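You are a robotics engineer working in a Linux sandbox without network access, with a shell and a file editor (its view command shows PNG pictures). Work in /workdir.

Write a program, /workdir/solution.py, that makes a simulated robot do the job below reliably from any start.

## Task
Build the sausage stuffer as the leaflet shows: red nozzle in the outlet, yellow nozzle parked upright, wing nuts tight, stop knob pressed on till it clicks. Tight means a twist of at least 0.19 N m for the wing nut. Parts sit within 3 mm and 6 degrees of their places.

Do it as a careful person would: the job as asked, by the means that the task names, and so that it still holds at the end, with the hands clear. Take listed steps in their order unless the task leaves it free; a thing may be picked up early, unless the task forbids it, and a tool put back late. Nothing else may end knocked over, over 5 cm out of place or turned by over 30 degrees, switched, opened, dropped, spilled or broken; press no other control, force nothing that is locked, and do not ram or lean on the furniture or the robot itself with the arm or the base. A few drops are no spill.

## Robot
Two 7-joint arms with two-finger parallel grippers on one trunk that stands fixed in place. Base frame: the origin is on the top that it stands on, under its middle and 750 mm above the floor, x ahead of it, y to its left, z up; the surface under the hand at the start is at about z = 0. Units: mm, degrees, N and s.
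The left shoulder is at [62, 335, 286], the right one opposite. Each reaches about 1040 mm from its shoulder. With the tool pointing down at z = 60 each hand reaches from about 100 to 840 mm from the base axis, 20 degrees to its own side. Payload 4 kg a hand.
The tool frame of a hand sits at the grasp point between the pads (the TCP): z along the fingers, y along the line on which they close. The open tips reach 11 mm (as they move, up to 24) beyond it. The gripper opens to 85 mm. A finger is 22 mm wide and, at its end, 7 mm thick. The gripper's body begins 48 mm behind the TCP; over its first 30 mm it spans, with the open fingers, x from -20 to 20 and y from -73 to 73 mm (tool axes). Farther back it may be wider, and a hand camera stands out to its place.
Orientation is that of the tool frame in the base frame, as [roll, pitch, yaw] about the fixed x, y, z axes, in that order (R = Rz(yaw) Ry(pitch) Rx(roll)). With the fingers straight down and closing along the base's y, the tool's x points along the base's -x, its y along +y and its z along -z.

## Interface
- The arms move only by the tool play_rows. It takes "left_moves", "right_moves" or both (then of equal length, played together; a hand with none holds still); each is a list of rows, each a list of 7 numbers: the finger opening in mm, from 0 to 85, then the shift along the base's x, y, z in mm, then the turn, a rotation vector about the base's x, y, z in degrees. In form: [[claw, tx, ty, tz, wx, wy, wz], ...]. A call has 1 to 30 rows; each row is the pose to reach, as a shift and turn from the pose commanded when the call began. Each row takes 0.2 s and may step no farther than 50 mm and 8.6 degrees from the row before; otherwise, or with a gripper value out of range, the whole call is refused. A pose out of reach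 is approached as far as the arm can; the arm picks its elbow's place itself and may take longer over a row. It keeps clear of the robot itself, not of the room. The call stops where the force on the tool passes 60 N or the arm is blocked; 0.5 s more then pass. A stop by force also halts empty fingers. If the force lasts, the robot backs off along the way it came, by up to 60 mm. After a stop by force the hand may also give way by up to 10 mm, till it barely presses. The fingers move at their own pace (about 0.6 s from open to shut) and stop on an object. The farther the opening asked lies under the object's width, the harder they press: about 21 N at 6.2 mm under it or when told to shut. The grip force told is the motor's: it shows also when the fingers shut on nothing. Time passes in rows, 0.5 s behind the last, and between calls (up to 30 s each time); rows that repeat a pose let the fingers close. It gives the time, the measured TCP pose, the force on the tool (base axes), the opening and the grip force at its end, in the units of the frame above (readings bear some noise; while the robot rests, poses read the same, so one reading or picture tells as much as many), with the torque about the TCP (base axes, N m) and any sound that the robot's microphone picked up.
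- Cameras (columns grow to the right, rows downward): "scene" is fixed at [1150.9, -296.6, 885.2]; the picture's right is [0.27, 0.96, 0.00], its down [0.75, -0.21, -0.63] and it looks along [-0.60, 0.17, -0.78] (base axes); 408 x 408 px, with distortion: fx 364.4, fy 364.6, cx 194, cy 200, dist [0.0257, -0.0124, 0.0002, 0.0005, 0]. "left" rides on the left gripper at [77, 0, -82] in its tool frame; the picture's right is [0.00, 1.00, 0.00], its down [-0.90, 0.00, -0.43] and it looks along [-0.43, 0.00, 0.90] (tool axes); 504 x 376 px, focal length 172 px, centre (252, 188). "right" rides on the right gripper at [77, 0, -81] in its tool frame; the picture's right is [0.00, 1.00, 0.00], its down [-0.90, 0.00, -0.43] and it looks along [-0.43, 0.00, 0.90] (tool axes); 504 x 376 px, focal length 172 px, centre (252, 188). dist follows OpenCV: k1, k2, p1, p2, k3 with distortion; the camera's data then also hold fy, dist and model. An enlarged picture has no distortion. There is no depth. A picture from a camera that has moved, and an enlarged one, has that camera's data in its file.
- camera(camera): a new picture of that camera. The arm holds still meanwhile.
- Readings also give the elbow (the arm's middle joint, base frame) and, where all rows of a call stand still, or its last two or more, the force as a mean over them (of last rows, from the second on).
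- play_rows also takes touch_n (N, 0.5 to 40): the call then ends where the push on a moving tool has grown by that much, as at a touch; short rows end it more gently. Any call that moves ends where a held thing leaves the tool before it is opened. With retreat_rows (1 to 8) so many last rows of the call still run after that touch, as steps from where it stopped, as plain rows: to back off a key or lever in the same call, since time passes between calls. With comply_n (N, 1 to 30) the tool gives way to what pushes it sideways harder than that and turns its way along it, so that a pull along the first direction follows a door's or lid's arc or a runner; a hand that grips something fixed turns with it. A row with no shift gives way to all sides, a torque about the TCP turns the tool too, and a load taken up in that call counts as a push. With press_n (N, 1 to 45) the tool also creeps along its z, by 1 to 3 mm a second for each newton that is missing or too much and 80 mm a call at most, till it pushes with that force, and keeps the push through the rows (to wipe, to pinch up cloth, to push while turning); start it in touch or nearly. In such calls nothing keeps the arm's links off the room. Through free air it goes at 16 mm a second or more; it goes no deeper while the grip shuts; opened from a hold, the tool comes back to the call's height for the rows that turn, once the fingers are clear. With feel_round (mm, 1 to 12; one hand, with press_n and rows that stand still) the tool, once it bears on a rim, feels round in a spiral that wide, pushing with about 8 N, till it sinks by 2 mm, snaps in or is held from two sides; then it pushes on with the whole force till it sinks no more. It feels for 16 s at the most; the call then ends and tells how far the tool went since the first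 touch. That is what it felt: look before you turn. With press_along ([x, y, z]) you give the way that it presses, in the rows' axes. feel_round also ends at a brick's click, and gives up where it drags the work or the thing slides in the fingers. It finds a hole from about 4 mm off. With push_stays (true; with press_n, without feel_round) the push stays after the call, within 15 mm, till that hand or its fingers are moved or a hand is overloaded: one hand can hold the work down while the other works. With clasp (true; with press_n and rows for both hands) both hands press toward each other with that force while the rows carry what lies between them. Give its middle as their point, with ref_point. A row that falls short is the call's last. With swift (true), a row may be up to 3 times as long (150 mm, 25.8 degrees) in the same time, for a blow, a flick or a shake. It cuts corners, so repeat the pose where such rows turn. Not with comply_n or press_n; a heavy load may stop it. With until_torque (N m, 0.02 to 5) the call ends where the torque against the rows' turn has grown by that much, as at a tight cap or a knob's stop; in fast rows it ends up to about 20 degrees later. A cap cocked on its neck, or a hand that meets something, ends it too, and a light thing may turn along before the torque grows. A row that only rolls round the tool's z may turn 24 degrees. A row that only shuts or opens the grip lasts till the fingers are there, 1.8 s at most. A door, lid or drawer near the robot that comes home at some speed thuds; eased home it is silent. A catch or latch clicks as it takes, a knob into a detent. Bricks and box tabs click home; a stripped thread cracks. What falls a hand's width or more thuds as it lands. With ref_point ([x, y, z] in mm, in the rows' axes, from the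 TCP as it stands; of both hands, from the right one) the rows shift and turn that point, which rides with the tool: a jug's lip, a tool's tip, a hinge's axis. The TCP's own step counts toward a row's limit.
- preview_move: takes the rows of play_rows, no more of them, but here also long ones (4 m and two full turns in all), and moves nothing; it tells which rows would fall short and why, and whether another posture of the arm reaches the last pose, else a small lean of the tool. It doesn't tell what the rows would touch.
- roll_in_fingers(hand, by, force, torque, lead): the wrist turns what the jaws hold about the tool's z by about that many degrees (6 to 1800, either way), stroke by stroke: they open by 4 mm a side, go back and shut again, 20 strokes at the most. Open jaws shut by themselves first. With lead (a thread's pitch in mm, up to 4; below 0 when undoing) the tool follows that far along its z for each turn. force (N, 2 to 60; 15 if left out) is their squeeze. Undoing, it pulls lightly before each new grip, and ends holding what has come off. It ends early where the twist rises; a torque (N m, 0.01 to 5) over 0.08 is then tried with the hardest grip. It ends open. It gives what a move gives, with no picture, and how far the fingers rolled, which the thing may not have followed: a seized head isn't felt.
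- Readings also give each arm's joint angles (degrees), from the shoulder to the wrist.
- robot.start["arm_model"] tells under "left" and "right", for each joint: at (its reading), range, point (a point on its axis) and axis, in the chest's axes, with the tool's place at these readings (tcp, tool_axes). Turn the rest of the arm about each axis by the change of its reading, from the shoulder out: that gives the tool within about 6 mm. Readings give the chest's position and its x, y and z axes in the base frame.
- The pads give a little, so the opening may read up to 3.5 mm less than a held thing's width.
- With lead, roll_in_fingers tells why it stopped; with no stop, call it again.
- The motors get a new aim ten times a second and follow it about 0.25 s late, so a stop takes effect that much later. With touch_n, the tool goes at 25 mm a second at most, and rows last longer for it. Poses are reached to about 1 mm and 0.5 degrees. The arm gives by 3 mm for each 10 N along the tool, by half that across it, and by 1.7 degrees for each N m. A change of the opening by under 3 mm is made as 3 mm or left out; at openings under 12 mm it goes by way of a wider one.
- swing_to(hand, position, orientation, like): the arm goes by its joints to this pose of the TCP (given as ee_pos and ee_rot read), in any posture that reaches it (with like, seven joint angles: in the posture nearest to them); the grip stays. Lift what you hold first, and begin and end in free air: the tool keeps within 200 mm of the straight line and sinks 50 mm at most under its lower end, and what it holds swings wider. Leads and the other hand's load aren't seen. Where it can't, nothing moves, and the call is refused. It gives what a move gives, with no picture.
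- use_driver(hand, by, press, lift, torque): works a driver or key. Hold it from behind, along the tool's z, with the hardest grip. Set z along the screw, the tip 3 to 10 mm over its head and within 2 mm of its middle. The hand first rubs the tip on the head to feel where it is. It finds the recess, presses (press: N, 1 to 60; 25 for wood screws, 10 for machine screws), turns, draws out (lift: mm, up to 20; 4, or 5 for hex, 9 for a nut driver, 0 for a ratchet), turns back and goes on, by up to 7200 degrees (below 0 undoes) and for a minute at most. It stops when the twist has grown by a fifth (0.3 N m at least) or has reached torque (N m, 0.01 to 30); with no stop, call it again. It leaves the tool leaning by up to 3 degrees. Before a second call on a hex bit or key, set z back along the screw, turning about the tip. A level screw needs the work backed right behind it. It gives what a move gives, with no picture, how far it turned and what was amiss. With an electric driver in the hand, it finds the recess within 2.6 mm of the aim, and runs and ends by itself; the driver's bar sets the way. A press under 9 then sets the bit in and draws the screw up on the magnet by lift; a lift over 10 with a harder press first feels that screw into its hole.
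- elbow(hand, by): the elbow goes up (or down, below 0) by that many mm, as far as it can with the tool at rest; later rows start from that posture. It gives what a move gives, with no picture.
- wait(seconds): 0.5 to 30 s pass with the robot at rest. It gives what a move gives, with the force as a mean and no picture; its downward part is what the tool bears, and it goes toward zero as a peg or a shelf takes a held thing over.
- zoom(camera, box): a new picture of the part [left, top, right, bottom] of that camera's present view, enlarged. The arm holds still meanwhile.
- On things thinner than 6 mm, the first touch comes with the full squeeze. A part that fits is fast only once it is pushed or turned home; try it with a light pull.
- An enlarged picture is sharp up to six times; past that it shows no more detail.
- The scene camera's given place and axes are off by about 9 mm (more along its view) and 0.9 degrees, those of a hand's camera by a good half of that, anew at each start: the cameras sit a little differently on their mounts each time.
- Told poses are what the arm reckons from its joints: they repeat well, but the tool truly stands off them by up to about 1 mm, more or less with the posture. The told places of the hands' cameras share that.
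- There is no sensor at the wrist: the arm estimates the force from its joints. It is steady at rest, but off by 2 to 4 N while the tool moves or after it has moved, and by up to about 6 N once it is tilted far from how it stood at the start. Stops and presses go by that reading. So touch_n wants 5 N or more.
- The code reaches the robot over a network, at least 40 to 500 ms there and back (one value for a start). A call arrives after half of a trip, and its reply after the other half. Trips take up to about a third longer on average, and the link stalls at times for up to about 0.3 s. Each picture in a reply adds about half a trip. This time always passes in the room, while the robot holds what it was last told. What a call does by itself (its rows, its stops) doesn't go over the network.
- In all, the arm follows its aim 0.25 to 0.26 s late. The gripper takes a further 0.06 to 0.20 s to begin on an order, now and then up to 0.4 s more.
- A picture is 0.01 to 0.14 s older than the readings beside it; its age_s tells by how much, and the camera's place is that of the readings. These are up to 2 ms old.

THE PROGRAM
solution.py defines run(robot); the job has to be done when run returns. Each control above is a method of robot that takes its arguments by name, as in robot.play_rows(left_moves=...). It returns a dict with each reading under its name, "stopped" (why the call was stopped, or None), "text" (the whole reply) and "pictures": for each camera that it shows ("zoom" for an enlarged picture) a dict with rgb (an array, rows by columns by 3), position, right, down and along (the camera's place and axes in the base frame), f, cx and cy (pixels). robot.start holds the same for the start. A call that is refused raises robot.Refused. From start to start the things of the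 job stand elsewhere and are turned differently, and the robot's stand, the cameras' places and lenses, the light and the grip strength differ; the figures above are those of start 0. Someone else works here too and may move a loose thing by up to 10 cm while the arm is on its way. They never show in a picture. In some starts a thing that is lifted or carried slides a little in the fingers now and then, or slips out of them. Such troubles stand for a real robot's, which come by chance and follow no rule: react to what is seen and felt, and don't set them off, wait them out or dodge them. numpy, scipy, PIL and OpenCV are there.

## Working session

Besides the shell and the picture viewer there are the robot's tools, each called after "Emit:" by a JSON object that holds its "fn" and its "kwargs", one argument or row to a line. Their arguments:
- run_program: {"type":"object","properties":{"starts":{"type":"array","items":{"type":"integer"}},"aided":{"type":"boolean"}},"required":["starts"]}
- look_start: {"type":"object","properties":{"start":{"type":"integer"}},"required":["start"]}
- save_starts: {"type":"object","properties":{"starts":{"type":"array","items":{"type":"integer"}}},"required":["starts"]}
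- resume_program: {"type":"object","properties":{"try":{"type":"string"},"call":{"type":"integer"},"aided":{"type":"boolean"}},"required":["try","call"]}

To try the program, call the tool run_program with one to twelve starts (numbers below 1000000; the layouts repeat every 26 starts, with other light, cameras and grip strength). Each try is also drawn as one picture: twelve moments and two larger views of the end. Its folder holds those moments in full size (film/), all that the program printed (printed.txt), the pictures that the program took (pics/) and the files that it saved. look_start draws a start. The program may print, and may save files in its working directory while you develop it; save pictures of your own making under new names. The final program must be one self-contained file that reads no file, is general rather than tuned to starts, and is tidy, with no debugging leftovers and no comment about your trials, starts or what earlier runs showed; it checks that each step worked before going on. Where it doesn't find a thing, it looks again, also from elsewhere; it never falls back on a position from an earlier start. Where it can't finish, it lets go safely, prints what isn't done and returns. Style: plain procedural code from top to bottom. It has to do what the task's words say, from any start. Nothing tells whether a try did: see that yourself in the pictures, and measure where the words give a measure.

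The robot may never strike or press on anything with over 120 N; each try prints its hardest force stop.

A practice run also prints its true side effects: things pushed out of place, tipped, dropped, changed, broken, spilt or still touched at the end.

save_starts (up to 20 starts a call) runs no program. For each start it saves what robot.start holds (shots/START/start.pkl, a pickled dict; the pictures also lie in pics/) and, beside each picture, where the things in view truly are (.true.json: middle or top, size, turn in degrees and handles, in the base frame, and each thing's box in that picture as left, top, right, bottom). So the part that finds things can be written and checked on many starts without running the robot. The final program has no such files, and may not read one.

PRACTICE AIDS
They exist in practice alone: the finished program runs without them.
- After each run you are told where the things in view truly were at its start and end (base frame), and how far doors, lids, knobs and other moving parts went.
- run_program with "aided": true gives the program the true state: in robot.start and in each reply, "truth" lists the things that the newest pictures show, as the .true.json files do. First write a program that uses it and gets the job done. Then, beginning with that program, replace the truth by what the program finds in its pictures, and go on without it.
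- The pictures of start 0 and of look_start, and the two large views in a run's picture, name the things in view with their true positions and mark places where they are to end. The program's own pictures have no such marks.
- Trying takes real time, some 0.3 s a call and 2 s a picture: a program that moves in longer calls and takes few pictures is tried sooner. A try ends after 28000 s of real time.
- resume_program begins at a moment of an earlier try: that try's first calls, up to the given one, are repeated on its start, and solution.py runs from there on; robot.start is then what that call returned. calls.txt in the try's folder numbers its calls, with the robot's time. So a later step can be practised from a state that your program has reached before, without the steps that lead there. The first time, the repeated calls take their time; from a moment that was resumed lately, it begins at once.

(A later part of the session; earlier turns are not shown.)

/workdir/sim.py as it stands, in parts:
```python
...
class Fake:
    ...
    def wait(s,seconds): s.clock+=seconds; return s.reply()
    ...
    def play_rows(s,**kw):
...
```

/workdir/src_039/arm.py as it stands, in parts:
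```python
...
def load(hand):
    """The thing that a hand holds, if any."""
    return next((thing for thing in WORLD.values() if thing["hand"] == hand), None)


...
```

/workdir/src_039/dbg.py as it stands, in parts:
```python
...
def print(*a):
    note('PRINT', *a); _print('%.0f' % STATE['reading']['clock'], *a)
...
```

```bash
cd /workdir && cat src/parts.py; ls runs/039_start438 runs/039_start438/pics | head -60
```

```text
# ---------------------------------------------------------------- the parts, each in its own frame

ALONG_X = turn(y=90)
UPRIGHT_PLATE = turn(z=90) @ turn(x=90)
ROD_Y, ROD_TOP, BOARD_THICK, PLATE_THICK = 66.0, 200.6, 12.0, 11.0
OUTLET_X, OUTLET_Z = 85.1, 35.0


def mirrored(half):
    return half + [(-x, y) for x, y in half[::-1]]


def nozzle(outer, inner, colour):
    return [lathe([(8.7, 0), (10.3, 0), (11.9, 1.5), (11.9, 25.2), (16.9, 25.2), (16.9, 29.4), (11.8, 29.4), (11.8, 38),
                   (outer, 60), (outer, 115), (inner, 115), (inner, 60), (8.7, 38)], colour=colour)]


def both_sides(make):
    return [body for side in (-1, 1) for body in make(side)]


# The bed's frame lies under the barrel's axis, with x toward the outlet; the board and its holders share it.
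PLATE = box(-59.6, 101.4, -84.6, 84.6, 0, PLATE_THICK, "green")
SHAPES = {
    "bed": [PLATE, tube(0, 46, 11, 49, colour="green"),
            lathe([(0, 49), (36.35, 49), (36.35, 58.6), (34.3, 62.2), (0, 62.2)]), tube(0, 11.9, 62.15, 62.25),
            lathe([(11.9, 44.5), (20.1, 44.5), (20.1, OUTLET_X), (13.8, OUTLET_X), (11.9, OUTLET_X - 2)],
                  shift(z=OUTLET_Z) @ ALONG_X, "green"),
            tube(12.6, 16.7, 11, 27, shift(72.5, -60.2), "green")]
    + both_sides(lambda s: [tube(0, 7.8, 11, 17, shift(y=s * ROD_Y), "green"),
                            box(78.6, 99.7, s * 25.1, s * 29.8, 11, 49.1, "green"),
                            box(95.7, 99.7, s * 18.7, s * 25.1, 11, 49.1, "green"),
                            lathe([(0, 17), (3.9, 17), (3.9, ROD_TOP - 1.2), (3.1, ROD_TOP), (0, ROD_TOP)],
                                  shift(y=s * ROD_Y))]),
    "board": [box(-430, 450, -215, 125, -BOARD_THICK, 0)],
    "holders": [box(-392, -385, -95, 12, 0, 8), box(-356, -349, -95, 12, 0, 8), tube(13, 19, 0, 14, shift(184, -161)),
                box(100, 106, -198, -142, 0, 16), box(111, 117, -198, -142, 0, 16),
                box(278, 286, -173, -138, 0, 14), box(365, 373, -173, -138, 0, 14),
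                tube(0, 6, 0, 8, shift(-125, -170)), tube(0, 3.3, 8, 17, shift(-125, -170)),
                tube(0, 6, 0, 8, shift(-70, -170)), tube(0, 3.3, 8, 17, shift(-70, -170))],
    "leaflet": [prism([(-96.5, 0), (96.5, 0), (54, 265)], 420, UPRIGHT_PLATE, "grey")],
    "gasket": [tube(37, 43, 0, 6, colour="red")],
    "barrel": [tube(37.75, 40.1, 0, 120.2, colour="steel")],
    "piston": [lathe([(0, 0), (35, 0), (36.3, 2.5), (36.2, 14.9), (0, 14.9)], colour="white"),
               lathe([(0, 14.9), (5.85, 14.9), (5.85, 181), (4.4, 184.1), (0, 184.1)])],
    "head": [tube(6.5, 36, 0, 6), tube(6.5, 46, 6, 16, colour="green"),
             lathe([(6.5, 16), (21, 16), (21, 49), (19, 52), (6.5, 52)], colour="green"),
             lathe([(0, 15), (14, 15), (14, 30), (9.2, 34), (9.2, 54), (0, 54)], shift(z=34) @ turn(y=-90), "green"),
             lathe([(0, 54), (5.9, 54), (5.9, 84.4), (5, 85.6), (0, 85.6)], shift(z=34) @ turn(y=-90))]
    + both_sides(lambda s: [tube(4.45, 13, 6, 16, shift(y=s * ROD_Y), "green"),
                            box(-11, 11, s * 43, s * 60, 6, 16, "green")]),
    "washer": [tube(4.5, 11.5, 0, 4, colour="black")],
    "nut": [tube(4.3, 9, 0, 12, colour="brass")]
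    + both_sides(lambda s: [prism([(s * 8, 2.6), (s * 16, 7), (s * 19, 17), (s * 16, 21), (s * 11, 20), (s * 7, 12)],
                                  4, UPRIGHT_PLATE, "brass")]),
    "knob": [lathe([(6, 0), (13, 0), (13, 19.5), (10, 25), (5, 27.2), (0, 28), (0, 11.3), (6, 11.3)], colour="black")],
    "crank": [lathe([(6.4, 1.5), (7.5, 0), (13, 0), (13, 30.2), (6.4, 30.2)], colour="green"),
              box(9, 75.7, -7.7, 7.7, 23.4, 28.9, "green"),
              lathe([(0, 29), (7.8, 29), (12.5, 44), (12.5, 82), (8.6, 90), (0, 90)], shift(70))],
    "red nozzle": nozzle(10.25, 8.4, "red"),
    "yellow nozzle": nozzle(6.4, 4.5, "yellow"),
    "fork": [prism(mirrored([(13, 36), (13, 3), (15.5, 0), (21.5, 0), (24, 3), (24, 46), (13, 46), (13, 66), (10, 70)]),
                   4, UPRIGHT_PLATE, "brass")],
}
ROUND = ("gasket", "barrel", "piston", "washer", "knob", "red nozzle", "yellow nozzle")
ANY_SPIN = ROUND + ("nut",)  # these may sit in their places turned to any side
SMALL = ("washer", "nut", "knob")


def surface(shape, spacing):
    """Points spread over a shape's skin, with the colour of each."""
    points, colours = [], []
    for body in shape:
        a = body["outline"]
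        rim = np.concatenate([np.linspace(p, q, int(norm(q - p) / spacing) + 1, endpoint=False)
                              for p, q in zip(a, np.roll(a, -1, 0))])
        if body["kind"] == "lathe":
            local = [(r * np.cos(t), r * np.sin(t), z) for r, z in rim
                     for t in np.linspace(0, 2 * np.pi, 4 * int(np.pi / 2 * r / spacing + 1), endpoint=False)]
        else:
            half = body["depth"] / 2
            lines = [np.arange(low + spacing / 2, high, spacing) for low, high in zip(a.min(0), a.max(0))]
            mesh = np.stack(np.meshgrid(*lines))
            cap = mesh[:, outline_distance(body, mesh) < 0].T
            local = [(x, y, z) for z in np.linspace(-half, half, int(2 * half / spacing) + 2) for x, y in rim]
            local += [(x, y, z) for z in (-half, half) for x, y in cap]
        points.append(apply(body["place"], local))
        colours += [body["colour"] or ""] * len(local)
    points = np.concatenate(points)
    outside = distance(shape, points) > -0.6
    return points[outside], np.array(colours)[outside]


# ---------------------------------------------------------------- the hand

def tip_reach(width):
    """How far the finger tips stand beyond the TCP; they swing on links."""
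    return np.sqrt(57.15 ** 2 - (width / 2 - 5.7) ** 2) - 32.5


@lru_cache(maxsize=8)
def pad_shape(width):
    """The pads and finger tips, in the tool frame."""
    tip = tip_reach(width)
    outline = mirrored([(11, tip - 37.5)] + [(6.3 + 4.7 * np.cos(a), tip - 4.7 + 4.7 * np.sin(a))
                                            for a in np.radians([0, 22.5, 45, 67.5, 90])])
    return both_sides(lambda s: [prism(outline, 1.6, shift(y=s * (width / 2 + 0.8)) @ turn(x=90)),
                                 prism(outline, 5.0, shift(y=s * (width / 2 + 4.1)) @ turn(x=90))])


@lru_cache(maxsize=8)
def link_shape(width):
    """What lies behind the pads: finger bones, links and palm."""
    h, tip = width / 2, tip_reach(width)
    outer = max(h + 32, 66)
    palm = prism(mirrored([(22, -48), (40, -76), (40, -92)]), 36, UPRIGHT_PLATE)
    return both_sides(lambda s: [
        box(-8, 8, s * (h + 6.6), s * (h + 13), tip - 42, tip - 7),
        prism([(s * (h + 1), tip - 37), (s * (h + 13), tip - 38), (s * (h + 14), tip - 47), (s * 22, -85), (s * 5, -85),
               (s * (h - 1), tip - 46)], 39, UPRIGHT_PLATE),
        prism([(s * (h + 10), tip - 41), (s * (h + 32), tip - 45), (s * outer, -72), (s * (outer - 8), -92),
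               (s * 25, -92)], 22, UPRIGHT_PLATE)]) + [palm]


WRIST_SHAPE = [lathe([(0, -78), (30, -78), (42, -100), (46, -142), (46, -340), (0, -340)]),
               box(25, 75, -9, 9, -135, -90), box(58, 104, -17, 17, -116, -70), box(25, 84, -47, 47, -182, -146),
               box(-56, -30, -16, 16, -135, -98)]


@lru_cache(maxsize=128)
def hand_points(width):
    """Points on the hand's skin, each with the room in mm that it should keep round it."""
    skins = [(pad_shape(width), 4.5, 0.2), (link_shape(width), 7, 2.0), (WRIST_SHAPE, 14, 7.0)]
    return np.concatenate([np.insert(surface(shape, spacing)[0], 3, room, axis=1) for shape, spacing, room in skins])


@lru_cache(maxsize=None)
def skin(kind, spacing):
    return surface(SHAPES[kind], spacing)
runs/039_start438:
calls.txt
cp_barrel.pkl
cp_crank.pkl
cp_fork.pkl
cp_gasket.pkl
cp_head.pkl
cp_knob.pkl
cp_nut_1.pkl
cp_nut_2.pkl
cp_piston.pkl
cp_red_nozzle.pkl
cp_tighten.pkl
cp_washer_1.pkl
cp_washer_2.pkl
cp_yellow_nozzle.pkl
film
film.png
log.pkl
notes.txt
o_0043_0.jpg
o_0043_1.jpg
o_0043_2.jpg
o_0043_3.jpg
o_0043_4.jpg
o_0043_5.jpg
o_0043_6.jpg
o_0043_7.jpg
o_0043_8.jpg
o_0043_9.jpg
o_0045_0.jpg
o_0048_1.jpg
o_0055_2.jpg
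o_0057_3.jpg
o_0059_4.jpg
o_0063_5.jpg
o_0065_6.jpg
o_0068_7.jpg
o_0074_8.jpg
o_0076_9.jpg
o_0080_0.jpg
o_0082_1.jpg
o_0085_2.jpg
o_0090_3.jpg
o_0092_4.jpg
o_0094_5.jpg
o_0096_6.jpg
o_0098_7.jpg
o_0103_8.jpg
o_0105_9.jpg
o_0108_0.jpg
o_0116_1.jpg
o_0118_2.jpg
o_0120_3.jpg
o_0123_4.jpg
o_0125_5.jpg
o_0127_6.jpg
o_0131_7.jpg
o_0133_8.jpg
o_0136_9.jpg
```

```bash
cd /workdir && cat src/dbg.py src/inj.py; grep -l "tamp fork" runs/*/notes.txt; grep -h "tamp fork" -A2 runs/*/notes.txt | cut -c1-200
```

```text
# ---- development only
import pickle, base64, time, traceback, zlib
LOG = []; DBG = dict(calls=0, n=0, t=time.process_time())
np.set_printoptions(precision=2, suppress=True, linewidth=200)
_ask = ask
def ask(name, **kw):
    DBG['calls'] += 1
    r = _ask(name, **kw)
    LOG.append((name, kw, {k: v for k, v in r.items() if k != 'truth'}))
    if 'truth' in r and r['truth']: DBG['truth'] = r['truth']
    extra = [l for l in r['text'].split('\n') if not any(l.startswith(p) for p in ('clock', 'left_', 'right_', 'chest', 'left joints', 'right joints', 'truth'))]
    if name not in ('zoom', 'camera') and extra: note(name, ' | '.join(extra)[:400])
    return r
def note(*a):
    line = '[%d %.0fs] ' % (DBG['calls'], STATE['reading']['clock']) + ' '.join(('%.2f' % x) if isinstance(x, float) else str(x) for x in a)
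    open('notes.txt', 'a').write(line + '\n')
def force(hand): return np.array(STATE["reading"][hand + "_wrist_force"])
def p6(T): return np.r_[T[:3, 3], rotvec(T)]
def inbed(T): return p6(inv(WORLD['bed']['pose'])@T)
def shot(pic, things, label=''):
    aim(pic)
    im = np.clip(pic['rgb'] * (110 / max(np.median(pic['rgb']), 55)), 0, 255).astype(np.uint8).copy()
    for t in things:
        for p in visible_edges(pic, t['shape'], placed(t, pic['tools']), [] if t['kind'] == 'pads' else screens_in(pic, [t]))[1]:
            cv2.circle(im, tuple((p * 16).astype(int)), 11, (255, 0, 255), -1, cv2.LINE_AA, 4)
    cv2.putText(im, '%d %s' % (DBG['calls'], label), (4, 14), 0, 0.5, (255, 255, 0), 1, cv2.LINE_AA)
    cv2.imwrite('o_%04d_%d.jpg' % (DBG['calls'], DBG['n'] % 10), im[..., ::-1], [1, 88]); DBG['n'] += 1
def checkpoint(label):
    w = {n: {k: v for k, v in t.items() if k != 'shape'} for n, t in WORLD.items()}
    pickle.dump((w, CAMERAS, {k: v for k, v in STATE.items() if k not in ('robot', 'reading')}, DBG['calls']), open('cp_%s.pkl' % label.replace(' ', '_'), 'wb'))
    note('checkpoint', label, 'cpu %.0f' % (time.process_time() - DBG['t']))
def restore(robot, blobs):
    if 'left_ee_pos' not in robot.start: first = robot.wait(seconds=0.5)
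    else: first = robot.start
    blob = blobs[min(blobs, key=lambda t: abs(t - first['clock']))]
    w, cams, st, calls = pickle.loads(zlib.decompress(base64.b64decode(blob)))
    for n, t in w.items(): WORLD[n] = dict(t, shape=SHAPES[t['kind']])
    CAMERAS.update(cams); STATE.update(st); STATE['robot'] = robot; STATE['reading'] = first; DBG['calls'] = calls + (first is not robot.start)
def dump(): pickle.dump(LOG, open('log.pkl', 'wb'))
_mount = mount
def mount(name):
    if not WORLD.get(name, {}).get('done'): checkpoint(name)
    _mount(name)
_tighten = tighten
def tighten():
    if 'seat' in WORLD.get('knob', {}): return True
    checkpoint('tighten'); return _tighten()
_print = print
def print(*a):
    note('PRINT', *a); _print('%.0f' % STATE['reading']['clock'], *a)
_run = run
def run(robot):
    try:
        if BLOB:
            restore(robot, BLOB); globals().update(wake=lambda robot: None, explore=lambda: None)
        _run(robot)
    except Exception: note(traceback.format_exc()); _print(traceback.format_exc()[-600:])
    note('end cpu %.0f' % (time.process_time() - DBG['t'])); _print('end %.0f' % STATE['reading']['clock']); dump()


# ---- development only: the fingers are opened once in mid-carry, to try the recovery
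INJ = dict(plan=None, gone={})
CHANCE = {'gasket': 0.2, 'barrel': 0.5, 'piston': 0.2, 'head': 0.4, 'washer 1': 0.9, 'washer 2': 0.0, 'nut 1': 0.5, 'nut 2': 0.0, 'knob': 0.9, 'crank': 0.6,
          'red nozzle': 0.9, 'fork': 0.9, 'yellow nozzle': 0.9}
SKIP = ('washer 2', 'nut 2')
_play = play
def play(hand, poses, opening=None, **options):
    if INJ['plan'] is None:
        rng = np.random.default_rng(int(np.asarray(STATE['robot'].start['pictures']['left']['rgb']).sum()) if 'pictures' in STATE['robot'].start else 1)
        INJ['plan'] = {n: rng.uniform(25, 330) for n, p in CHANCE.items() if rng.random() < p}; note('PLAN', {n: round(v) for n, v in INJ['plan'].items()})
    thing = load(hand); name = next((n for n in WORLD if WORLD[n] is thing), None)
    if name in INJ['plan'] and not options and opening is None:
        p = np.array([aimed(hand)[:3, 3]] + [T[:3, 3] for T in poses]); run_ = INJ['gone'].get(name, 0) + np.cumsum(norm(np.diff(p, axis=0)))
        INJ['gone'][name] = run_[-1]
        if run_[-1] > INJ['plan'][name]:
            k = int(np.argmax(run_ > INJ['plan'].pop(name))); poses = (list(poses) + [poses[-1]] * 7)[:k + 7]
            opening = [0] * k + [min(width(hand) + 12, 85)] * 2 + [0] * 5
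            note('DROP', name, 'at', inbed(poses[k] @ thing['pose'])[:3])
            if width(hand) > 40: poses, opening = poses + [poses[-1]] * 3, opening + [0] * 3
    return _play(hand, poses, opening, **options)
def run_down(name): WORLD[name]['done'] = True
def tighten(): return True
_mount2 = mount
def mount(name):
    if name in SKIP: return
    try: _mount2(name)
    except (Trouble, Hopeless, RuntimeError) as e:
        note('PRINT FAILED', name, e); STATE['last seen'].clear(); _print('FAILED', name, e)
        if name in ('gasket', 'barrel', 'piston', 'head'): raise
        recover(); keep_at('clear', clear_hands, 2)
_forget = forget
def forget(name):
    _forget(name)
_look_for = look_for
def look_for(name):
    try: return _look_for(name)
    finally: note('TRUTH', name, [(t['name'], np.round(apply(inv(WORLD['bed']['pose']), t['centre'])).tolist(), t.get('size')) for t in DBG.get('truth', []) if name.split()[0] in t['name'].replace('wide', 'red').replace('thin', 'yellow')])
runs/021_start113/notes.txt
runs/031_start197/notes.txt
[409 898s] tamp fork F [-0.9 -0.9  0.1] short 2.44
[413 902s] inspect fork 1.20 gap 2.76 tilt 0.44 [92.94 -0.4  13.73 -0.04 -0.07  0.44]
[415 904s] bed [-0.11  0.24 -0.33  0.    0.   -0.06] 0.90 1995.01
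--
[419 914s] tamp fork F [-2.2 -1.6  0.7] short 2.77
[423 918s] inspect fork 1.17 gap 0.47 tilt 0.79 [92.49 -0.27 11.45 -0.31  0.7   0.23]
[423 918s] checkpoint yellow nozzle cpu 22
--
[474 1015s] tamp fork F [ 0.7 -0.4  7.5] short 2.13
[478 1019s] inspect fork 1.17 gap 3.33 tilt 1.90 [93.72  1.14 17.33  1.61 -0.97 -0.28]
[480 1021s] bed [ 0.08  0.05 -0.11  0.    0.   -0.13] 0.98 1934.38
[483 1028s] tamp fork F [-1.3 -1.5  7.7] short 2.35
[487 1032s] inspect fork 0.46 gap 7.51 tilt 1.65 [91.94  0.09  6.51 -0.2   0.71 -1.47]
[489 1037s] bed [-0.74 -0.    0.33 -0.    0.   -0.14] 0.80 1993.94
```

```bash
cd /workdir && for d in runs/031_start197 runs/03[2-9]_start*; do r=$(grep "inspect red" $d/notes.txt | tail -1 | sed 's/.*tilt//'); s=$(grep "slide red" $d/notes.txt | tail -1 | sed 's/.*short//'); f=$(grep "slide fork" $d/notes.txt | awk '{printf "%s ",$6}'); z=$(grep "inspect fork" $d/notes.txt | tail -1 | sed 's/.*tilt [0-9.]* //' | cut -c1-22); [ -n "$z" ] && echo "$(basename $d) slide $s | red $r | fork $f | $z"; done | tr -s ' ' | cut -c1-200
```

```text
031_start197 slide 0.08 F [-3.3 2.5 0.5] w 22.10 | red 2.48 [ 60.44 -0.36 35.43 -129.29 -0.91 -124.19] | fork 23.53 0.83 | [91.88 1.25 12.48 0.
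032_start200 slide 0.18 F [-4.4 2.9 -0.4] w 22.10 | red 2.37 [ 60.72 -0.25 35.27 -129.19 -1.04 -124.38] | fork -0.67 | [93.17 0.32 13.75 0.
032_start202 slide -0.59 F [-4.7 2.1 -0.7] w 21.80 | red 2.54 [ 60.31 0.06 34.93 129.89 0.06 124.27] | fork -1.19 | [93.14 -0.19 13.84 -0.
032_start203 slide 0.47 F [-5. 3.4 -1.1] w 22.00 | red 2.61 [ 61.25 0. 34.86 -129.22 -0.83 -123.93] | fork -1.23 | [92.96 -0.42 13.09 0.
032_start205 slide -1.27 F [-5.9 1.8 1.8] w 22.00 | red 2.66 [ 59.48 0.34 34.74 -130.04 0.04 -124.15] | fork 1.43 | [91.87 -0.07 12.44 -0.
032_start209 slide 0.54 F [-4.8 6.7 0.4] w 22.00 | red 2.54 [ 61.02 -0.24 35.39 -128.96 -1.44 -124.18] | fork 1.44 | [92.27 0.36 12.68 0.
032_start222 slide 0.05 F [-2. 2. 0.] w 22.00 | red 2.81 [ 60.39 -0.18 35.26 -129.83 -1.04 -123.9 ] | fork 2.40 -1.10 | [91.98 -0.18 12.11 0.
032_start224 slide 1.02 F [-4.8 4.3 -0.1] w 21.60 | red 2.32 [ 61.11 -0.14 34.79 -129.68 -0.64 -124.62] | fork 1.25 | [91.68 -0.52 12.49 -0.
032_start225 slide -1.94 F [0.4 3.8 1.8] w 21.60 | red 3.24 [ 58.81 0.14 34.96 130.75 -0.15 123.56] | fork -1.76 | [93.19 -0.3 12.79 -0.
033_start206 slide -2.00 F [-1.6 1.7 -0.9] w 21.10 | red 2.62 [ 58.25 0.06 34.54 129.86 -0.14 124.1 ] | fork -0.98 | [93.11 -0.98 13.07 0.
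033_start207 slide -1.05 F [-2.8 2.3 0.4] w 21.60 | red 3.03 [ 60.36 0.16 35.45 130.44 0.31 123.73] | fork 1.75 | [93.36 -0.4 15.61 0.
033_start210 slide 0.10 F [-3. 3.4 0.7] w 21.20 | red 2.10 [ 60.19 0.18 34.73 -129.5 -0.17 -124.85] | fork 2.41 0.33 | [93.06 0.77 13.04 -0.
033_start235 slide -0.83 F [-4.8 1. -0.8] w 22.00 | red 2.95 [ 59.5 0.62 34.96 -130.17 -0.8 -123.78] | fork 1.55 | [92.58 -0.32 12.23 0.
033_start248 slide 1.04 F [-6. 3.2 0.3] w 22.10 | red 2.83 [ 61.32 -0.38 35.25 -130.06 -0.95 -123.95] | fork -0.80 | [93.04 -0. 13.31 0.
033_start261 slide -1.70 F [-1.3 1.6 0.2] w 21.80 | red 3.17 [ 59.48 -0.16 35.15 -130.1 -1.24 -123.46] | fork 1.53 | [92.61 -0.28 12.34 0.
033_start277 slide 1.02 F [-3.2 0.9 -1.2] w 21.80 | red 2.62 [ 61.33 0.31 35.75 129.91 0.16 124.12] | fork 0.86 | [92.38 -0.25 12.44 0.
033_start285 slide -0.76 F [-1.2 2.7 -1.8] w 21.70 | red 2.27 [ 59.39 0.21 34.7 -129.7 -0.34 -124.68] | fork -1.87 | [93.42 -0.11 12.64 -0.
034_start312 slide -0.73 F [-4.3 2.3 -0.4] w 21.60 | red 2.51 [ 59.9 -0.2 34.79 -129.71 0.02 -124.19] | fork -0.96 | [92.25 0.3 13.29 0.
034_start318 slide -0.65 F [-2.2 3.6 -0.2] w 22.00 | red 3.22 [ 60.2 -0.04 35.63 -130.31 -0.48 -123.33] | fork 1.78 | [92.36 -0.51 12.64 0.
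034_start324 slide 0.71 F [-5.6 4.1 0.7] w 22.10 | red 2.21 [ 61.51 0.4 34.87 129.19 -0.5 124.5 ] | fork 1.28 | [92.05 0.57 12.54 -0.
034_start327 slide -0.44 F [-2.4 2. -0.1] w 22.00 | red 2.16 [ 59.78 -0.12 35.22 -128.94 -0.18 -124.4 ] | fork 23.18 -1.59 | [92.55 0.31 13.3 -0.
034_start334 slide 0.62 F [-4. 1.8 -1. ] w 21.50 | red 2.11 [ 60.65 0.33 34.73 -129.43 -0.91 -124.88] | fork 2.32 -1.80 | [91.18 0.82 12.29 0.
036_start338 slide 0.90 F [-5.3 5.2 -0.7] w 21.50 | red 2.37 [ 60.83 -0.06 35.26 -129.57 -0.54 -124.43] | fork 23.36 -0.13 | [91.74 0.15 12.41 -0.
036_start341 slide 1.38 F [-4.1 5.7 1.8] w 21.90 | red 2.17 [ 61.47 -0.05 35.77 -129.46 -0.56 -124.74] | fork 1.30 | [92.59 0.45 12.65 0.
036_start342 slide 0.10 F [-3.9 3.6 -1.1] w 21.50 | red 2.05 [ 60.65 0.23 34.99 -129.48 -0.14 -124.93] | fork -0.84 | [93.28 0. 13.73 0.
036_start344 slide 0.92 F [-6.1 5. 0.8] w 21.80 | red 1.78 [ 60.87 0.37 34.63 -129.12 -0.23 -125.19] | fork 1.25 | [92.69 0.05 12.43 -0.
036_start345 slide -0.32 F [-1.8 2.9 -1.3] w 21.60 | red 2.64 [ 59.98 0.03 34.96 130.13 -0.53 124.29] | fork 1.50 | [92.24 -0.38 12.28 0.
036_start348 slide -0.67 F [-3. 2.5 0.7] w 22.10 | red 2.46 [ 59.86 0.05 34.94 -129.81 -0.14 -124.38] | fork 1.51 | [92.24 -0.78 12.49 0.
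036_start350 slide -0.39 F [-0.4 1.9 -2.2] w 21.90 | red 2.33 [ 59.72 0.1 34.56 -129.64 -0.22 -124.51] | fork -0.77 | [93.83 0.39 13.31 -0.
036_start351 slide 0.30 F [-5.9 3. 1. ] w 21.60 | red 2.75 [ 60.21 -0.09 35.5 -130.08 -0.22 -124.01] | fork 0.63 | [92.78 -0.41 13. 0.
037_start401 slide -2.69 F [-4.6 -2.8 4.1] w 22.30 | red 2.63 [ 57.72 0.05 36.24 113. 30.45 107.87] | fork 1.92 | [91.84 -0.16 12.6 -0.
037_start410 slide 1.27 F [-4.2 2.1 2.2] w 21.70 | red 2.58 [ 61.68 0.53 35.86 129.72 -1.2 124.27] | fork 1.58 | [92.01 0.4 12.4 -0.
037_start413 slide -1.26 F [-3.1 1.5 -0.9] w 21.90 | red 2.89 [ 58.86 -0.17 34.63 -130.03 0.25 -123.67] | fork -0.83 | [93.34 -0.15 13.22 0.
037_start416 slide 1.25 F [-6.7 5.7 2.1] w 22.10 | red 2.61 [ 61.75 -0.04 35.86 -129.99 -0.12 -124.21] | fork 26.40 21.52 1.86 | [92.37 -0.6 12.5 -0.
037_start419 slide 0.60 F [-3.5 4.1 0.2] w 21.60 | red 2.86 [ 60.59 0.51 35.47 -130.41 -0.05 -124.05] | fork 23.94 0.42 | [93.42 0.03 16.2 1.
039_start433 slide 0.06 F [-3.2 5.4 2.1] w 21.40 | red 2.33 [ 59.88 -0.03 34.91 -129.63 -0.18 -124.5 ] | fork 1.37 | [92.16 0.44 12.54 0.
039_start438 slide 0.65 F [-4.6 3. 0.5] w 21.50 | red 2.39 [ 61.18 0.39 35.26 -129.85 -0.52 -124.58] | fork 24.47 0.90 | [93.09 0.59 16.22 -0.
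039_start444 slide -1.01 F [-2.6 0.3 0.4] w 21.70 | red 2.14 [ 59.48 0.04 34.78 -129.46 -0.13 -124.73] | fork 1.78 | [92.09 -0.34 12.64 0.
039_start446 slide 0.72 F [-2.5 4.2 0.2] w 21.60 | red 1.91 [ 61.05 -0.41 35.07 -129.21 -0.31 -125.02] | fork 1.96 | [92.33 -0.29 12.63 0.
039_start448 slide -0.80 F [-4.7 3.5 0.3] w 21.40 | red 2.24 [ 59.86 -0.13 35.05 -129.64 -0.61 -124.73] | fork 23.55 0.98 | [91.93 0.29 12.73 0.
039_start452 slide 1.26 F [-5.5 3.2 -0.1] w 22.10 | red 2.28 [ 61.51 0.01 35.45 -129.27 -0.5 -124.42] | fork 1.88 | [93.17 0.09 15.66 -0.
039_start454 slide -0.72 F [-4.4 3.4 -2.1] w 22.10 | red 2.06 [ 59.86 0.09 34.4 -129.35 -0.58 -124.86] | fork -0.88 | [93.33 -0.76 13.48 0.
039_start455 slide -0.11 F [-4.5 5.5 0.1] w 21.60 | red 2.85 [ 60.12 0.26 34.46 130.39 -0. 124.06] | fork 0.90 | [92.37 -0.39 12.48 0.
```

```bash
cd /workdir && ls shots/0 shots/0/pics; python3 - <<'E'
import json,glob
d=json.load(open(glob.glob('/workdir/shots/0/pics/*scene.true.json')[0]))
d=d if isinstance(d,list) else d.get('things',d)
for t in d:
    print(json.dumps(t)[:300])
E
ls runs/039_start438/o_046*; cat runs/039_start438/calls.txt | sed -n 455,470p | cut -c1-200
```

```text
shots/0:
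pics
start.pkl

shots/0/pics:
000_left.json
000_left.png
000_left.true.json
000_right.json
000_right.png
000_right.true.json
000_scene.json
000_scene.png
000_scene.true.json
{"name": "barrel gasket", "centre": [755.0, -365.0, 23.0], "size": [86.0, 86.0, 6.0], "yaw": 135.0, "tilt": 0, "foot_top_z": [20.0, 26.0], "box": [107, 291, 143, 326]}
{"name": "stuffer barrel", "centre": [608.0, -308.0, 72.0], "size": [80.0, 80.0, 120.0], "yaw": 51.0, "tilt": 0, "foot_top_z": [12.0, 132.0], "box": [117, 217, 154, 267]}
{"name": "stuffer piston", "centre": [827.0, -258.0, 104.0], "size": [73.0, 73.0, 184.0], "yaw": -54.0, "tilt": 0, "foot_top_z": [12.0, 196.0], "box": [160, 290, 190, 341]}
{"name": "gear head", "centre": [201.0, 127.0, 38.0], "size": [132.0, 158.0, 52.0], "yaw": -64.0, "tilt": 0, "foot_top_z": [12.0, 64.0], "box": [218, 117, 252, 146]}
{"name": "thick washer", "centre": [668.0, -102.0, 22.0], "size": [23.0, 23.0, 4.0], "yaw": 135.0, "tilt": 0, "foot_top_z": [20.0, 24.0], "box": [212, 250, 221, 258]}
{"name": "thick washer", "centre": [629.0, -63.0, 22.0], "size": [23.0, 23.0, 4.0], "yaw": 135.0, "tilt": 0, "foot_top_z": [20.0, 24.0], "box": [222, 235, 229, 243]}
{"name": "stuffer crank", "centre": [732.0, -208.0, 25.0], "size": [89.0, 26.0, 96.0], "yaw": 135.0, "tilt": 90, "foot_top_z": [11.0, 38.0], "box": [161, 269, 209, 293]}
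{"name": "wide nozzle", "centre": [338.0, 207.0, 34.0], "size": [33.0, 33.0, 115.0], "yaw": 169.0, "tilt": 90, "foot_top_z": [17.0, 50.0], "box": [265, 137, 283, 162]}
{"name": "thin nozzle", "centre": [383.0, 125.0, 70.0], "size": [33.0, 33.0, 115.0], "yaw": 131.0, "tilt": 0, "foot_top_z": [12.0, 127.0], "box": [251, 140, 262, 171]}
{"name": "nozzle fork", "centre": [503.0, 63.0, 47.0], "size": [4.0, 48.0, 70.0], "yaw": 135.0, "tilt": 3, "foot_top_z": [12.0, 82.0], "box": [244, 182, 260, 198]}
{"name": "wing nut", "centre": [524.0, 41.0, 23.0], "size": [18.0, 38.0, 21.0], "yaw": 111.0, "tilt": 0, "foot_top_z": [12.0, 33.0], "box": [243, 197, 252, 208]}
{"name": "wing nut", "centre": [560.0, 105.0, 11.0], "size": [18.0, 38.0, 21.0], "yaw": 77.0, "tilt": 0, "foot_top_z": [0.0, 21.0], "box": [267, 203, 274, 215]}
{"name": "stop knob", "centre": [530.0, -28.0, 26.0], "size": [26.0, 26.0, 27.0], "yaw": -12.0, "tilt": 0, "foot_top_z": [12.0, 39.0], "box": [222, 203, 231, 215]}
{"name": "stuffer bed", "centre": [445.0, -119.0, 113.0], "size": [162.0, 170.0, 201.0], "yaw": 135.0, "tilt": 0, "foot_top_z": [12.0, 213.0], "box": [153, 145, 225, 224]}
{"name": "sausage stuffer leaflet", "centre": [431.0, -487.0, 133.0], "size": [420.0, 193.0, 265.0], "yaw": 133.0, "tilt": 0, "foot_top_z": [0.0, 265.0], "box": [-22, 105, 138, 292]}
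{"name": "stuffer board", "centre": [484.0, -95.0, 16.0], "size": [880.0, 340.0, 32.0], "yaw": 135.0, "tilt": 0, "foot_top_z": [0.0, 32.0], "box": [59, 111, 301, 368]}
runs/039_start438/o_0460_4.jpg
runs/039_start438/o_0467_5.jpg
runs/039_start438/o_0469_6.jpg
455 966.4 s play_rows
456 966.6 s zoom
457 968.0 s play_rows
458 968.2 s zoom
459 969.7 s play_rows
460 969.9 s zoom
461 973.6 s play_rows
462 975.2 s play_rows
463 987.7 s play_rows
464 988.8 s play_rows
465 991.0 s play_rows
466 992.9 s play_rows
467 993.1 s zoom
468 998.2 s play_rows
469 998.4 s zoom
470 1000.4 s play_rows
```

```bash
cd /workdir && python3 - <<'E'
import cv2,numpy as np,glob
fs=['runs/039_start438/o_0460_4.jpg','runs/039_start438/o_0467_5.jpg']+sorted(glob.glob('runs/039_start446/o_0448*'))[:1]+sorted(glob.glob('runs/039_start452/o_0459*'))[:1]
ims=[cv2.resize(cv2.imread(f),(560,418)) for f in fs]
cv2.imwrite('/tmp/m.png',np.vstack([np.hstack(ims[:2]),np.hstack(ims[2:])]))
E
```

```text
(no output)
```

View /tmp/m.png

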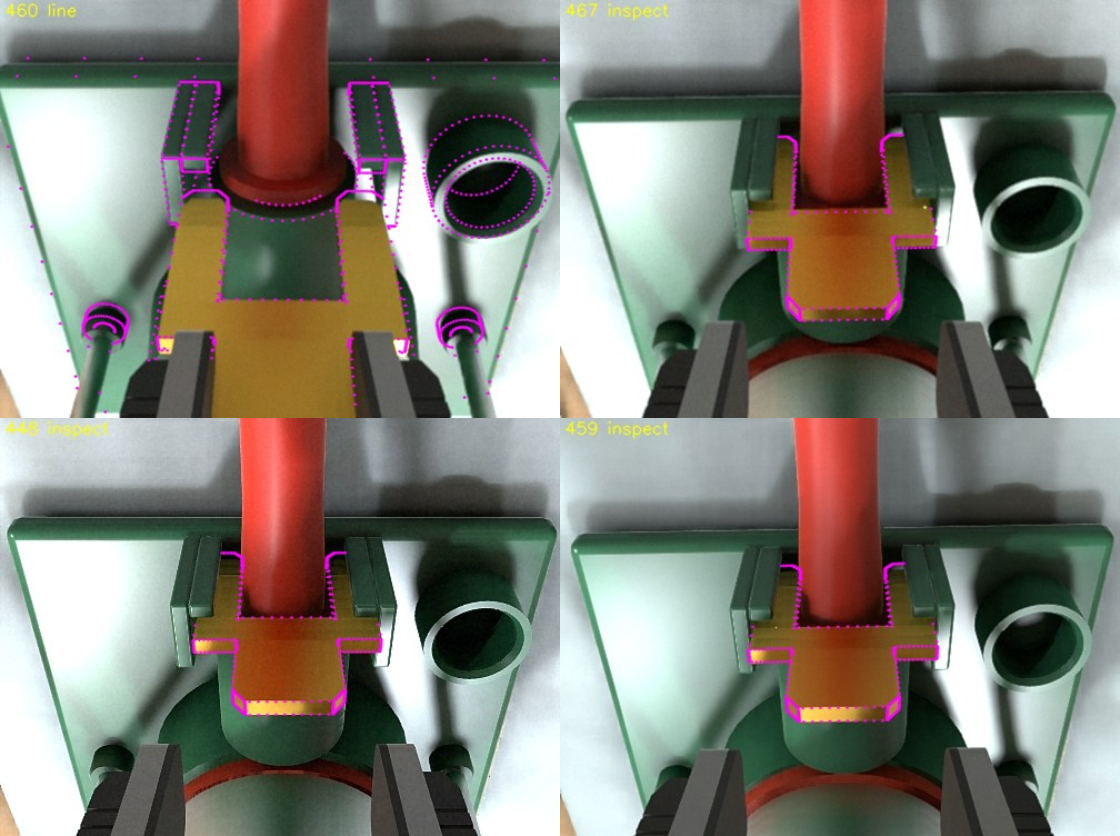

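```bash
cd /workdir && grep -n "slide fork" runs/039_start452/notes.txt runs/033_start207/notes.txt runs/037_start419/notes.txt | cut -c1-150; cat > solution.py <<'E'
import numpy as np
def run(robot):
    r = robot.wait(seconds=0.5)
    h = 'right' if r['right_width'] < 30 else 'left'
    def show(l, r): print(l, r[h+'_ee_pos'], r[h+'_wrist_force'], r[h+'_torque'], r[h+'_width'], r['stopped'], flush=True)
    show('start', r)
    d = np.array([-1, 1, 0]) / 2 ** .5
    r = robot.play_rows(**{h+'_moves': [[0, 0,0,0, 0, 0, 0]]*4}, press_n=7, press_along=[0, 0, -1]); show('press', r)
    r = robot.play_rows(**{h+'_moves': [[0, *(d * o).tolist(), 0, 0, 0] for o in (-1, -2, -2, -1, 0, 1, 2, 2, 2, 1, 0, 0)]}, press_n=7, press_along=[0, 0, -1]); show('rock', r)
    r = robot.play_rows(**{h+'_moves': [[37, 0,0,0, 0, 0, 0]]*3}); show('open', r)
    r = robot.play_rows(**{h+'_moves': [[37, 0,0,k*10, 0, 0, 0] for k in range(1,5)]}); show('up', r)
E
```

```text
runs/039_start452/notes.txt:310:[456 972s] slide fork short 1.88 F [-2.7 -1.3  6.3] w 26.00
runs/033_start207/notes.txt:332:[513 1149s] slide fork short 1.75 F [-2.1 -0.4  7.6] w 25.90
runs/037_start419/notes.txt:232:[380 896s] slide fork short 23.94 F [0.5 1.3 3.1] w 26.00
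runs/037_start419/notes.txt:234:[382 915s] slide fork short 0.42 F [ 1.3 -2.5  6.5] w 26.00
```

Emit:
{"fn": "resume_program", "kwargs": {
  "try": "039_start438",
  "call": 464
}}

```text
start 438: the program ran to its end; ended at 998 s after 5 calls; force stops 0; side effects: none; picture: runs/040_start438/film.png
truly, at the start (base frame, mm): barrel gasket middle [719.0, -330.0, 23.0], turned 135.0 degrees; stuffer barrel middle [535.0, -284.0, 72.0], turned -159.0 degrees; stuffer piston middle [795.0, -255.0, 104.0], turned -95.0 degrees; gear head middle [170.0, 133.0, 38.0], turned -64.0 degrees; thick washer middle [633.0, -67.0, 22.0], turned 135.0 degrees; thick washer middle [594.0, -28.0, 22.0], turned 135.0 degrees; stuffer crank middle [696.0, -173.0, 25.0], turned 135.0 degrees; wide nozzle middle [302.0, 242.0, 34.0], turned 169.0 degrees; thin nozzle middle [458.0, 157.0, 70.0], turned 135.0 degrees; nozzle fork middle [468.0, 98.0, 47.0], turned 135.0 degrees; wing nut middle [764.0, -113.0, 11.0], turned -137.0 degrees; wing nut middle [596.0, -223.0, 23.0], turned 22.0 degrees; stop knob middle [383.0, 88.0, 26.0], turned -6.0 degrees; stuffer bed middle [409.0, -84.0, 113.0], turned 135.0 degrees; sausage stuffer leaflet middle [406.0, -457.0, 133.0], turned 126.0 degrees; stuffer board middle [449.0, -60.0, 16.0], turned 135.0 degrees
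truly, at the end (base frame, mm): barrel gasket middle [424.0, -100.0, 65.0], turned -135.0 degrees; stuffer barrel middle [424.0, -99.0, 128.0], turned -133.0 degrees; stuffer piston middle [423.0, -100.0, 167.0], turned -69.0 degrees; gear head middle [437.0, -113.0, 208.0], turned 134.0 degrees; thick washer middle [376.0, -145.0, 200.0], turned -158.0 degrees; thick washer middle [471.0, -53.0, 200.0], turned 140.0 degrees; stuffer crank middle [492.0, -170.0, 180.0], turned 134.0 degrees; wide nozzle middle [341.0, -15.0, 46.0], turned -55.0 degrees; thin nozzle middle [458.0, 157.0, 70.0], turned 135.0 degrees; nozzle fork middle [357.0, -33.0, 61.0], turned -46.0 degrees; wing nut middle [376.0, -145.0, 212.0], turned 165.0 degrees; wing nut middle [470.0, -53.0, 212.0], turned -168.0 degrees; stop knob middle [423.0, -100.0, 261.0], turned -60.0 degrees; stuffer bed middle [409.0, -84.0, 113.0], turned 134.0 degrees; stuffer board middle [449.0, -60.0, 16.0], turned 135.0 degrees; sausage stuffer leaflet middle [406.0, -457.0, 133.0], turned 126.0 degrees
start [354.0, -29.9, 102.5] [0.1, -2.0, 6.1] [-0.25, 0.02, -0.13] 26.1 None
press [354.1, -29.8, 102.4] [0.1, -2.5, 6.7] [-0.25, 0.06, -0.12] 26.1 None
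rock [353.9, -29.6, 102.5] [0.9, -1.7, 6.2] [-0.07, -0.07, -0.14] 26.1 None
open [353.9, -29.8, 102.7] [0.7, -1.1, -0.7] [-0.01, 0.0, -0.08] 36.8 None
up [354.1, -30.0, 139.3] [1.1, -1.8, -1.8] [0.24, 0.23, -0.29] 36.8 None
```

```bash
cd /workdir; cat > solution.py <<'E'
import numpy as np
def run(robot):
    r = robot.wait(seconds=0.5)
    h = 'right' if r['right_width'] < 30 else 'left'
    def show(l, r): print(l, r[h+'_ee_pos'], r[h+'_wrist_force'], r[h+'_torque'], r[h+'_width'], r['stopped'], flush=True)
    show('start', r)
    d = np.array([-1, 1, 0]) / 2 ** .5
    def go(l, o, z, n=3, **k):
        show(l, robot.play_rows(**{h+'_moves': [[0, *(d * o*(i+1)/n+[0,0,z*(i+1)/n]).tolist(), 0, 0, 0] for i in range(n)]}, **k))
    go('up', 0, 4); go('out', 1.5, 0); go('down', 0, -7, 5, touch_n=10); go('wait',0,0)
    go('up', 0, 7); go('in', -3.5, 0); go('down', 0, -7, 5, touch_n=10); go('wait',0,0)
    go('up', 0, 7); go('out', 4.5, 0); go('down', 0, -7, 5, touch_n=10); go('wait',0,0)
    r = robot.play_rows(**{h+'_moves': [[37, 0,0,0, 0, 0, 0]]*3}); show('open', r)
    r = robot.play_rows(**{h+'_moves': [[37, 0,0,k*10, 0, 0, 0] for k in range(1,5)]}); show('up', r)
E
```

```text
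(no output)
```

Emit:
{"fn": "resume_program", "kwargs": {
  "try": "039_start438",
  "call": 464
}}

```text
start 438: the program ran to its end; ended at 1010 s after 15 calls; force stops 0; side effects: none; picture: runs/041_start438/film.png
truly, at the start (base frame, mm): barrel gasket middle [719.0, -330.0, 23.0], turned 135.0 degrees; stuffer barrel middle [535.0, -284.0, 72.0], turned -159.0 degrees; stuffer piston middle [795.0, -255.0, 104.0], turned -95.0 degrees; gear head middle [170.0, 133.0, 38.0], turned -64.0 degrees; thick washer middle [633.0, -67.0, 22.0], turned 135.0 degrees; thick washer middle [594.0, -28.0, 22.0], turned 135.0 degrees; stuffer crank middle [696.0, -173.0, 25.0], turned 135.0 degrees; wide nozzle middle [302.0, 242.0, 34.0], turned 169.0 degrees; thin nozzle middle [458.0, 157.0, 70.0], turned 135.0 degrees; nozzle fork middle [468.0, 98.0, 47.0], turned 135.0 degrees; wing nut middle [764.0, -113.0, 11.0], turned -137.0 degrees; wing nut middle [596.0, -223.0, 23.0], turned 22.0 degrees; stop knob middle [383.0, 88.0, 26.0], turned -6.0 degrees; stuffer bed middle [409.0, -84.0, 113.0], turned 135.0 degrees; sausage stuffer leaflet middle [406.0, -457.0, 133.0], turned 126.0 degrees; stuffer board middle [449.0, -60.0, 16.0], turned 135.0 degrees
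truly, at the end (base frame, mm): barrel gasket middle [424.0, -100.0, 65.0], turned -135.0 degrees; stuffer barrel middle [424.0, -99.0, 128.0], turned -133.0 degrees; gear head middle [437.0, -113.0, 208.0], turned 134.0 degrees; thick washer middle [376.0, -145.0, 200.0], turned -158.0 degrees; stuffer crank middle [492.0, -170.0, 180.0], turned 134.0 degrees; wide nozzle middle [341.0, -15.0, 46.0], turned -49.0 degrees; thin nozzle middle [458.0, 157.0, 70.0], turned 135.0 degrees; nozzle fork middle [358.0, -32.0, 61.0], turned -46.0 degrees; wing nut middle [376.0, -145.0, 212.0], turned 165.0 degrees; wing nut middle [470.0, -53.0, 212.0], turned -168.0 degrees; stop knob middle [423.0, -100.0, 261.0], turned -60.0 degrees; stuffer bed middle [409.0, -84.0, 113.0], turned 134.0 degrees; stuffer board middle [449.0, -60.0, 16.0], turned 135.0 degrees; sausage stuffer leaflet middle [406.0, -457.0, 133.0], turned 126.0 degrees
start [354.0, -29.9, 102.5] [0.1, -2.0, 6.1] [-0.25, 0.02, -0.13] 26.1 None
up [354.1, -30.0, 103.2] [1.0, -1.5, -0.9] [-0.06, -0.01, -0.07] 26.1 None
out [353.8, -29.7, 102.8] [2.4, -2.7, -0.4] [-0.19, -0.03, -0.08] 26.1 None
down [353.1, -29.3, 102.4] [1.1, -0.8, 0.5] [-0.17, 0.13, -0.02] 26.1 stopped in row 5 (right hand): the force on the tool changed by as much as was asked; the commanded pose now lies on the row's line, as far along as the tool got
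wait [353.2, -29.3, 102.4] [0.9, -0.5, 0.3] [-0.1, 0.13, -0.01] 26.1 None
up [353.3, -29.5, 109.0] [0.7, -1.6, -2.1] [-0.05, -0.03, -0.04] 26.1 None
in [354.8, -30.9, 109.4] [-2.6, 0.6, -1.4] [-0.14, 0.15, -0.03] 26.1 None
down [354.8, -30.5, 102.9] [-1.5, 1.5, 1.2] [0.11, 0.25, 0.18] 26.1 None
wait [354.8, -30.5, 102.9] [-1.6, 1.3, 1.2] [0.11, 0.22, 0.19] 26.1 None
up [354.7, -31.1, 108.1] [-1.6, 1.0, -2.4] [0.01, 0.05, -0.05] 26.1 None
out [353.2, -28.9, 109.4] [2.0, -3.3, -0.7] [-0.16, -0.05, 0.03] 26.1 None
down [353.0, -28.9, 102.7] [2.2, -1.8, 1.1] [-0.13, 0.06, -0.01] 26.1 None
wait [352.9, -28.9, 102.5] [2.6, -1.7, 1.1] [-0.11, 0.09, -0.01] 26.1 None
open [351.5, -28.6, 102.4] [0.6, 0.1, 0.5] [-0.12, 0.1, -0.09] 36.8 None
up [352.1, -28.8, 142.3] [1.3, -0.5, -2.5] [-0.29, 0.24, -0.07] 36.8 None
```

```bash
cd /workdir; python3 - <<'E'
import pickle
L=pickle.load(open('runs/039_start438/log.pkl','rb'))
for i in range(459,468):
    n,kw,r=L[i]
    if n=='play_rows':
        import numpy as np
        print(i+1,{k:(np.round(v[-1],1).tolist(),len(v)) if 'moves' in k else v for k,v in kw.items()},r['right_ee_pos'],r['right_ee_rot'],r['right_wrist_force'],r['right_width'],str(r['stopped'])[:90])
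E
cat > solution.py <<'E'
import numpy as np
def run(robot):
    h = 'right'
    def show(l, r): print(l, r[h+'_ee_pos'], r[h+'_wrist_force'], r[h+'_width'], [(t['centre'], t['tilt'], t.get('foot_top_z')) for t in r.get('truth', []) if 'fork' in t['name'] or 'wide' in t['name']], flush=True)
    show('start', robot.camera(camera='right') | robot.wait(seconds=0.5) | dict(truth=robot.camera(camera='right').get('truth', [])))
    for w in (28, 31, 37):
        r = robot.play_rows(**{h+'_moves': [[w, 0,0,0, 0, 0, 0]]*2}); show('open', r | dict(truth=robot.camera(camera='right').get('truth', [])))
E
```

```text
461 {'right_moves': ([0.0, 0.0, -0.0, -44.3, -0.0, -0.0, -0.0], 23), 'touch_n': 10} [355.3, -27.3, 126.2] [-179.3, 15.0, 134.2] [2.4, -1.1, -0.2] 26.1 stopped in row 13 (right hand): the force on the tool changed by as much as was asked; the
462 {'right_moves': ([0.0, -0.0, -0.8, -26.9, -0.4, 0.2, -0.0], 14), 'touch_n': 10} [355.4, -26.8, 126.1] [-178.9, 15.2, 134.3] [2.0, -1.5, 0.4] 26.1 stopped in row 5 (right hand): the force on the tool changed by as much as was asked; the 
463 {'right_moves': ([0.0, 0.0, 0.0, 0.0, 0.0, -0.0, -0.0], 2), 'press_n': 8, 'feel_round': 4, 'press_along': [0.00038554324200918815, -0.00034694201932371324, -0.999999865493812]} [353.7, -30.1, 102.8] [179.6, 15.3, 133.8] [0.6, -1.5, 1.3] 26.1 stopped in row 2 (right hand): it sank and bears again, or is held from two sides; the com
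464 {'right_moves': ([0.0, 0.0, -0.0, -3.2, -0.0, -0.0, 0.0], 2), 'touch_n': 10} [353.8, -29.8, 102.5] [179.6, 15.5, 133.8] [0.1, -2.0, 6.2] 26.1 None
465 {'right_moves': ([37.1, 0.0, 0.0, 0.0, 0.0, -0.0, 0.0], 2)} [353.8, -29.9, 102.8] [179.6, 15.3, 133.8] [0.8, -1.3, -0.5] 36.8 None
466 {'right_moves': ([37.1, -8.6, 8.5, 43.4, 0.0, -0.0, 0.0], 6)} [345.3, -21.1, 142.8] [179.6, 15.4, 133.8] [1.4, -0.8, -1.0] 36.8 None
468 {'right_moves': ([33.0, 113.4, 178.4, 32.8, 16.8, 0.8, -83.1], 15)} [458.0, 157.2, 175.4] [179.5, 0.0, 50.1] [0.9, -2.0, -1.1] 32.8 None
```

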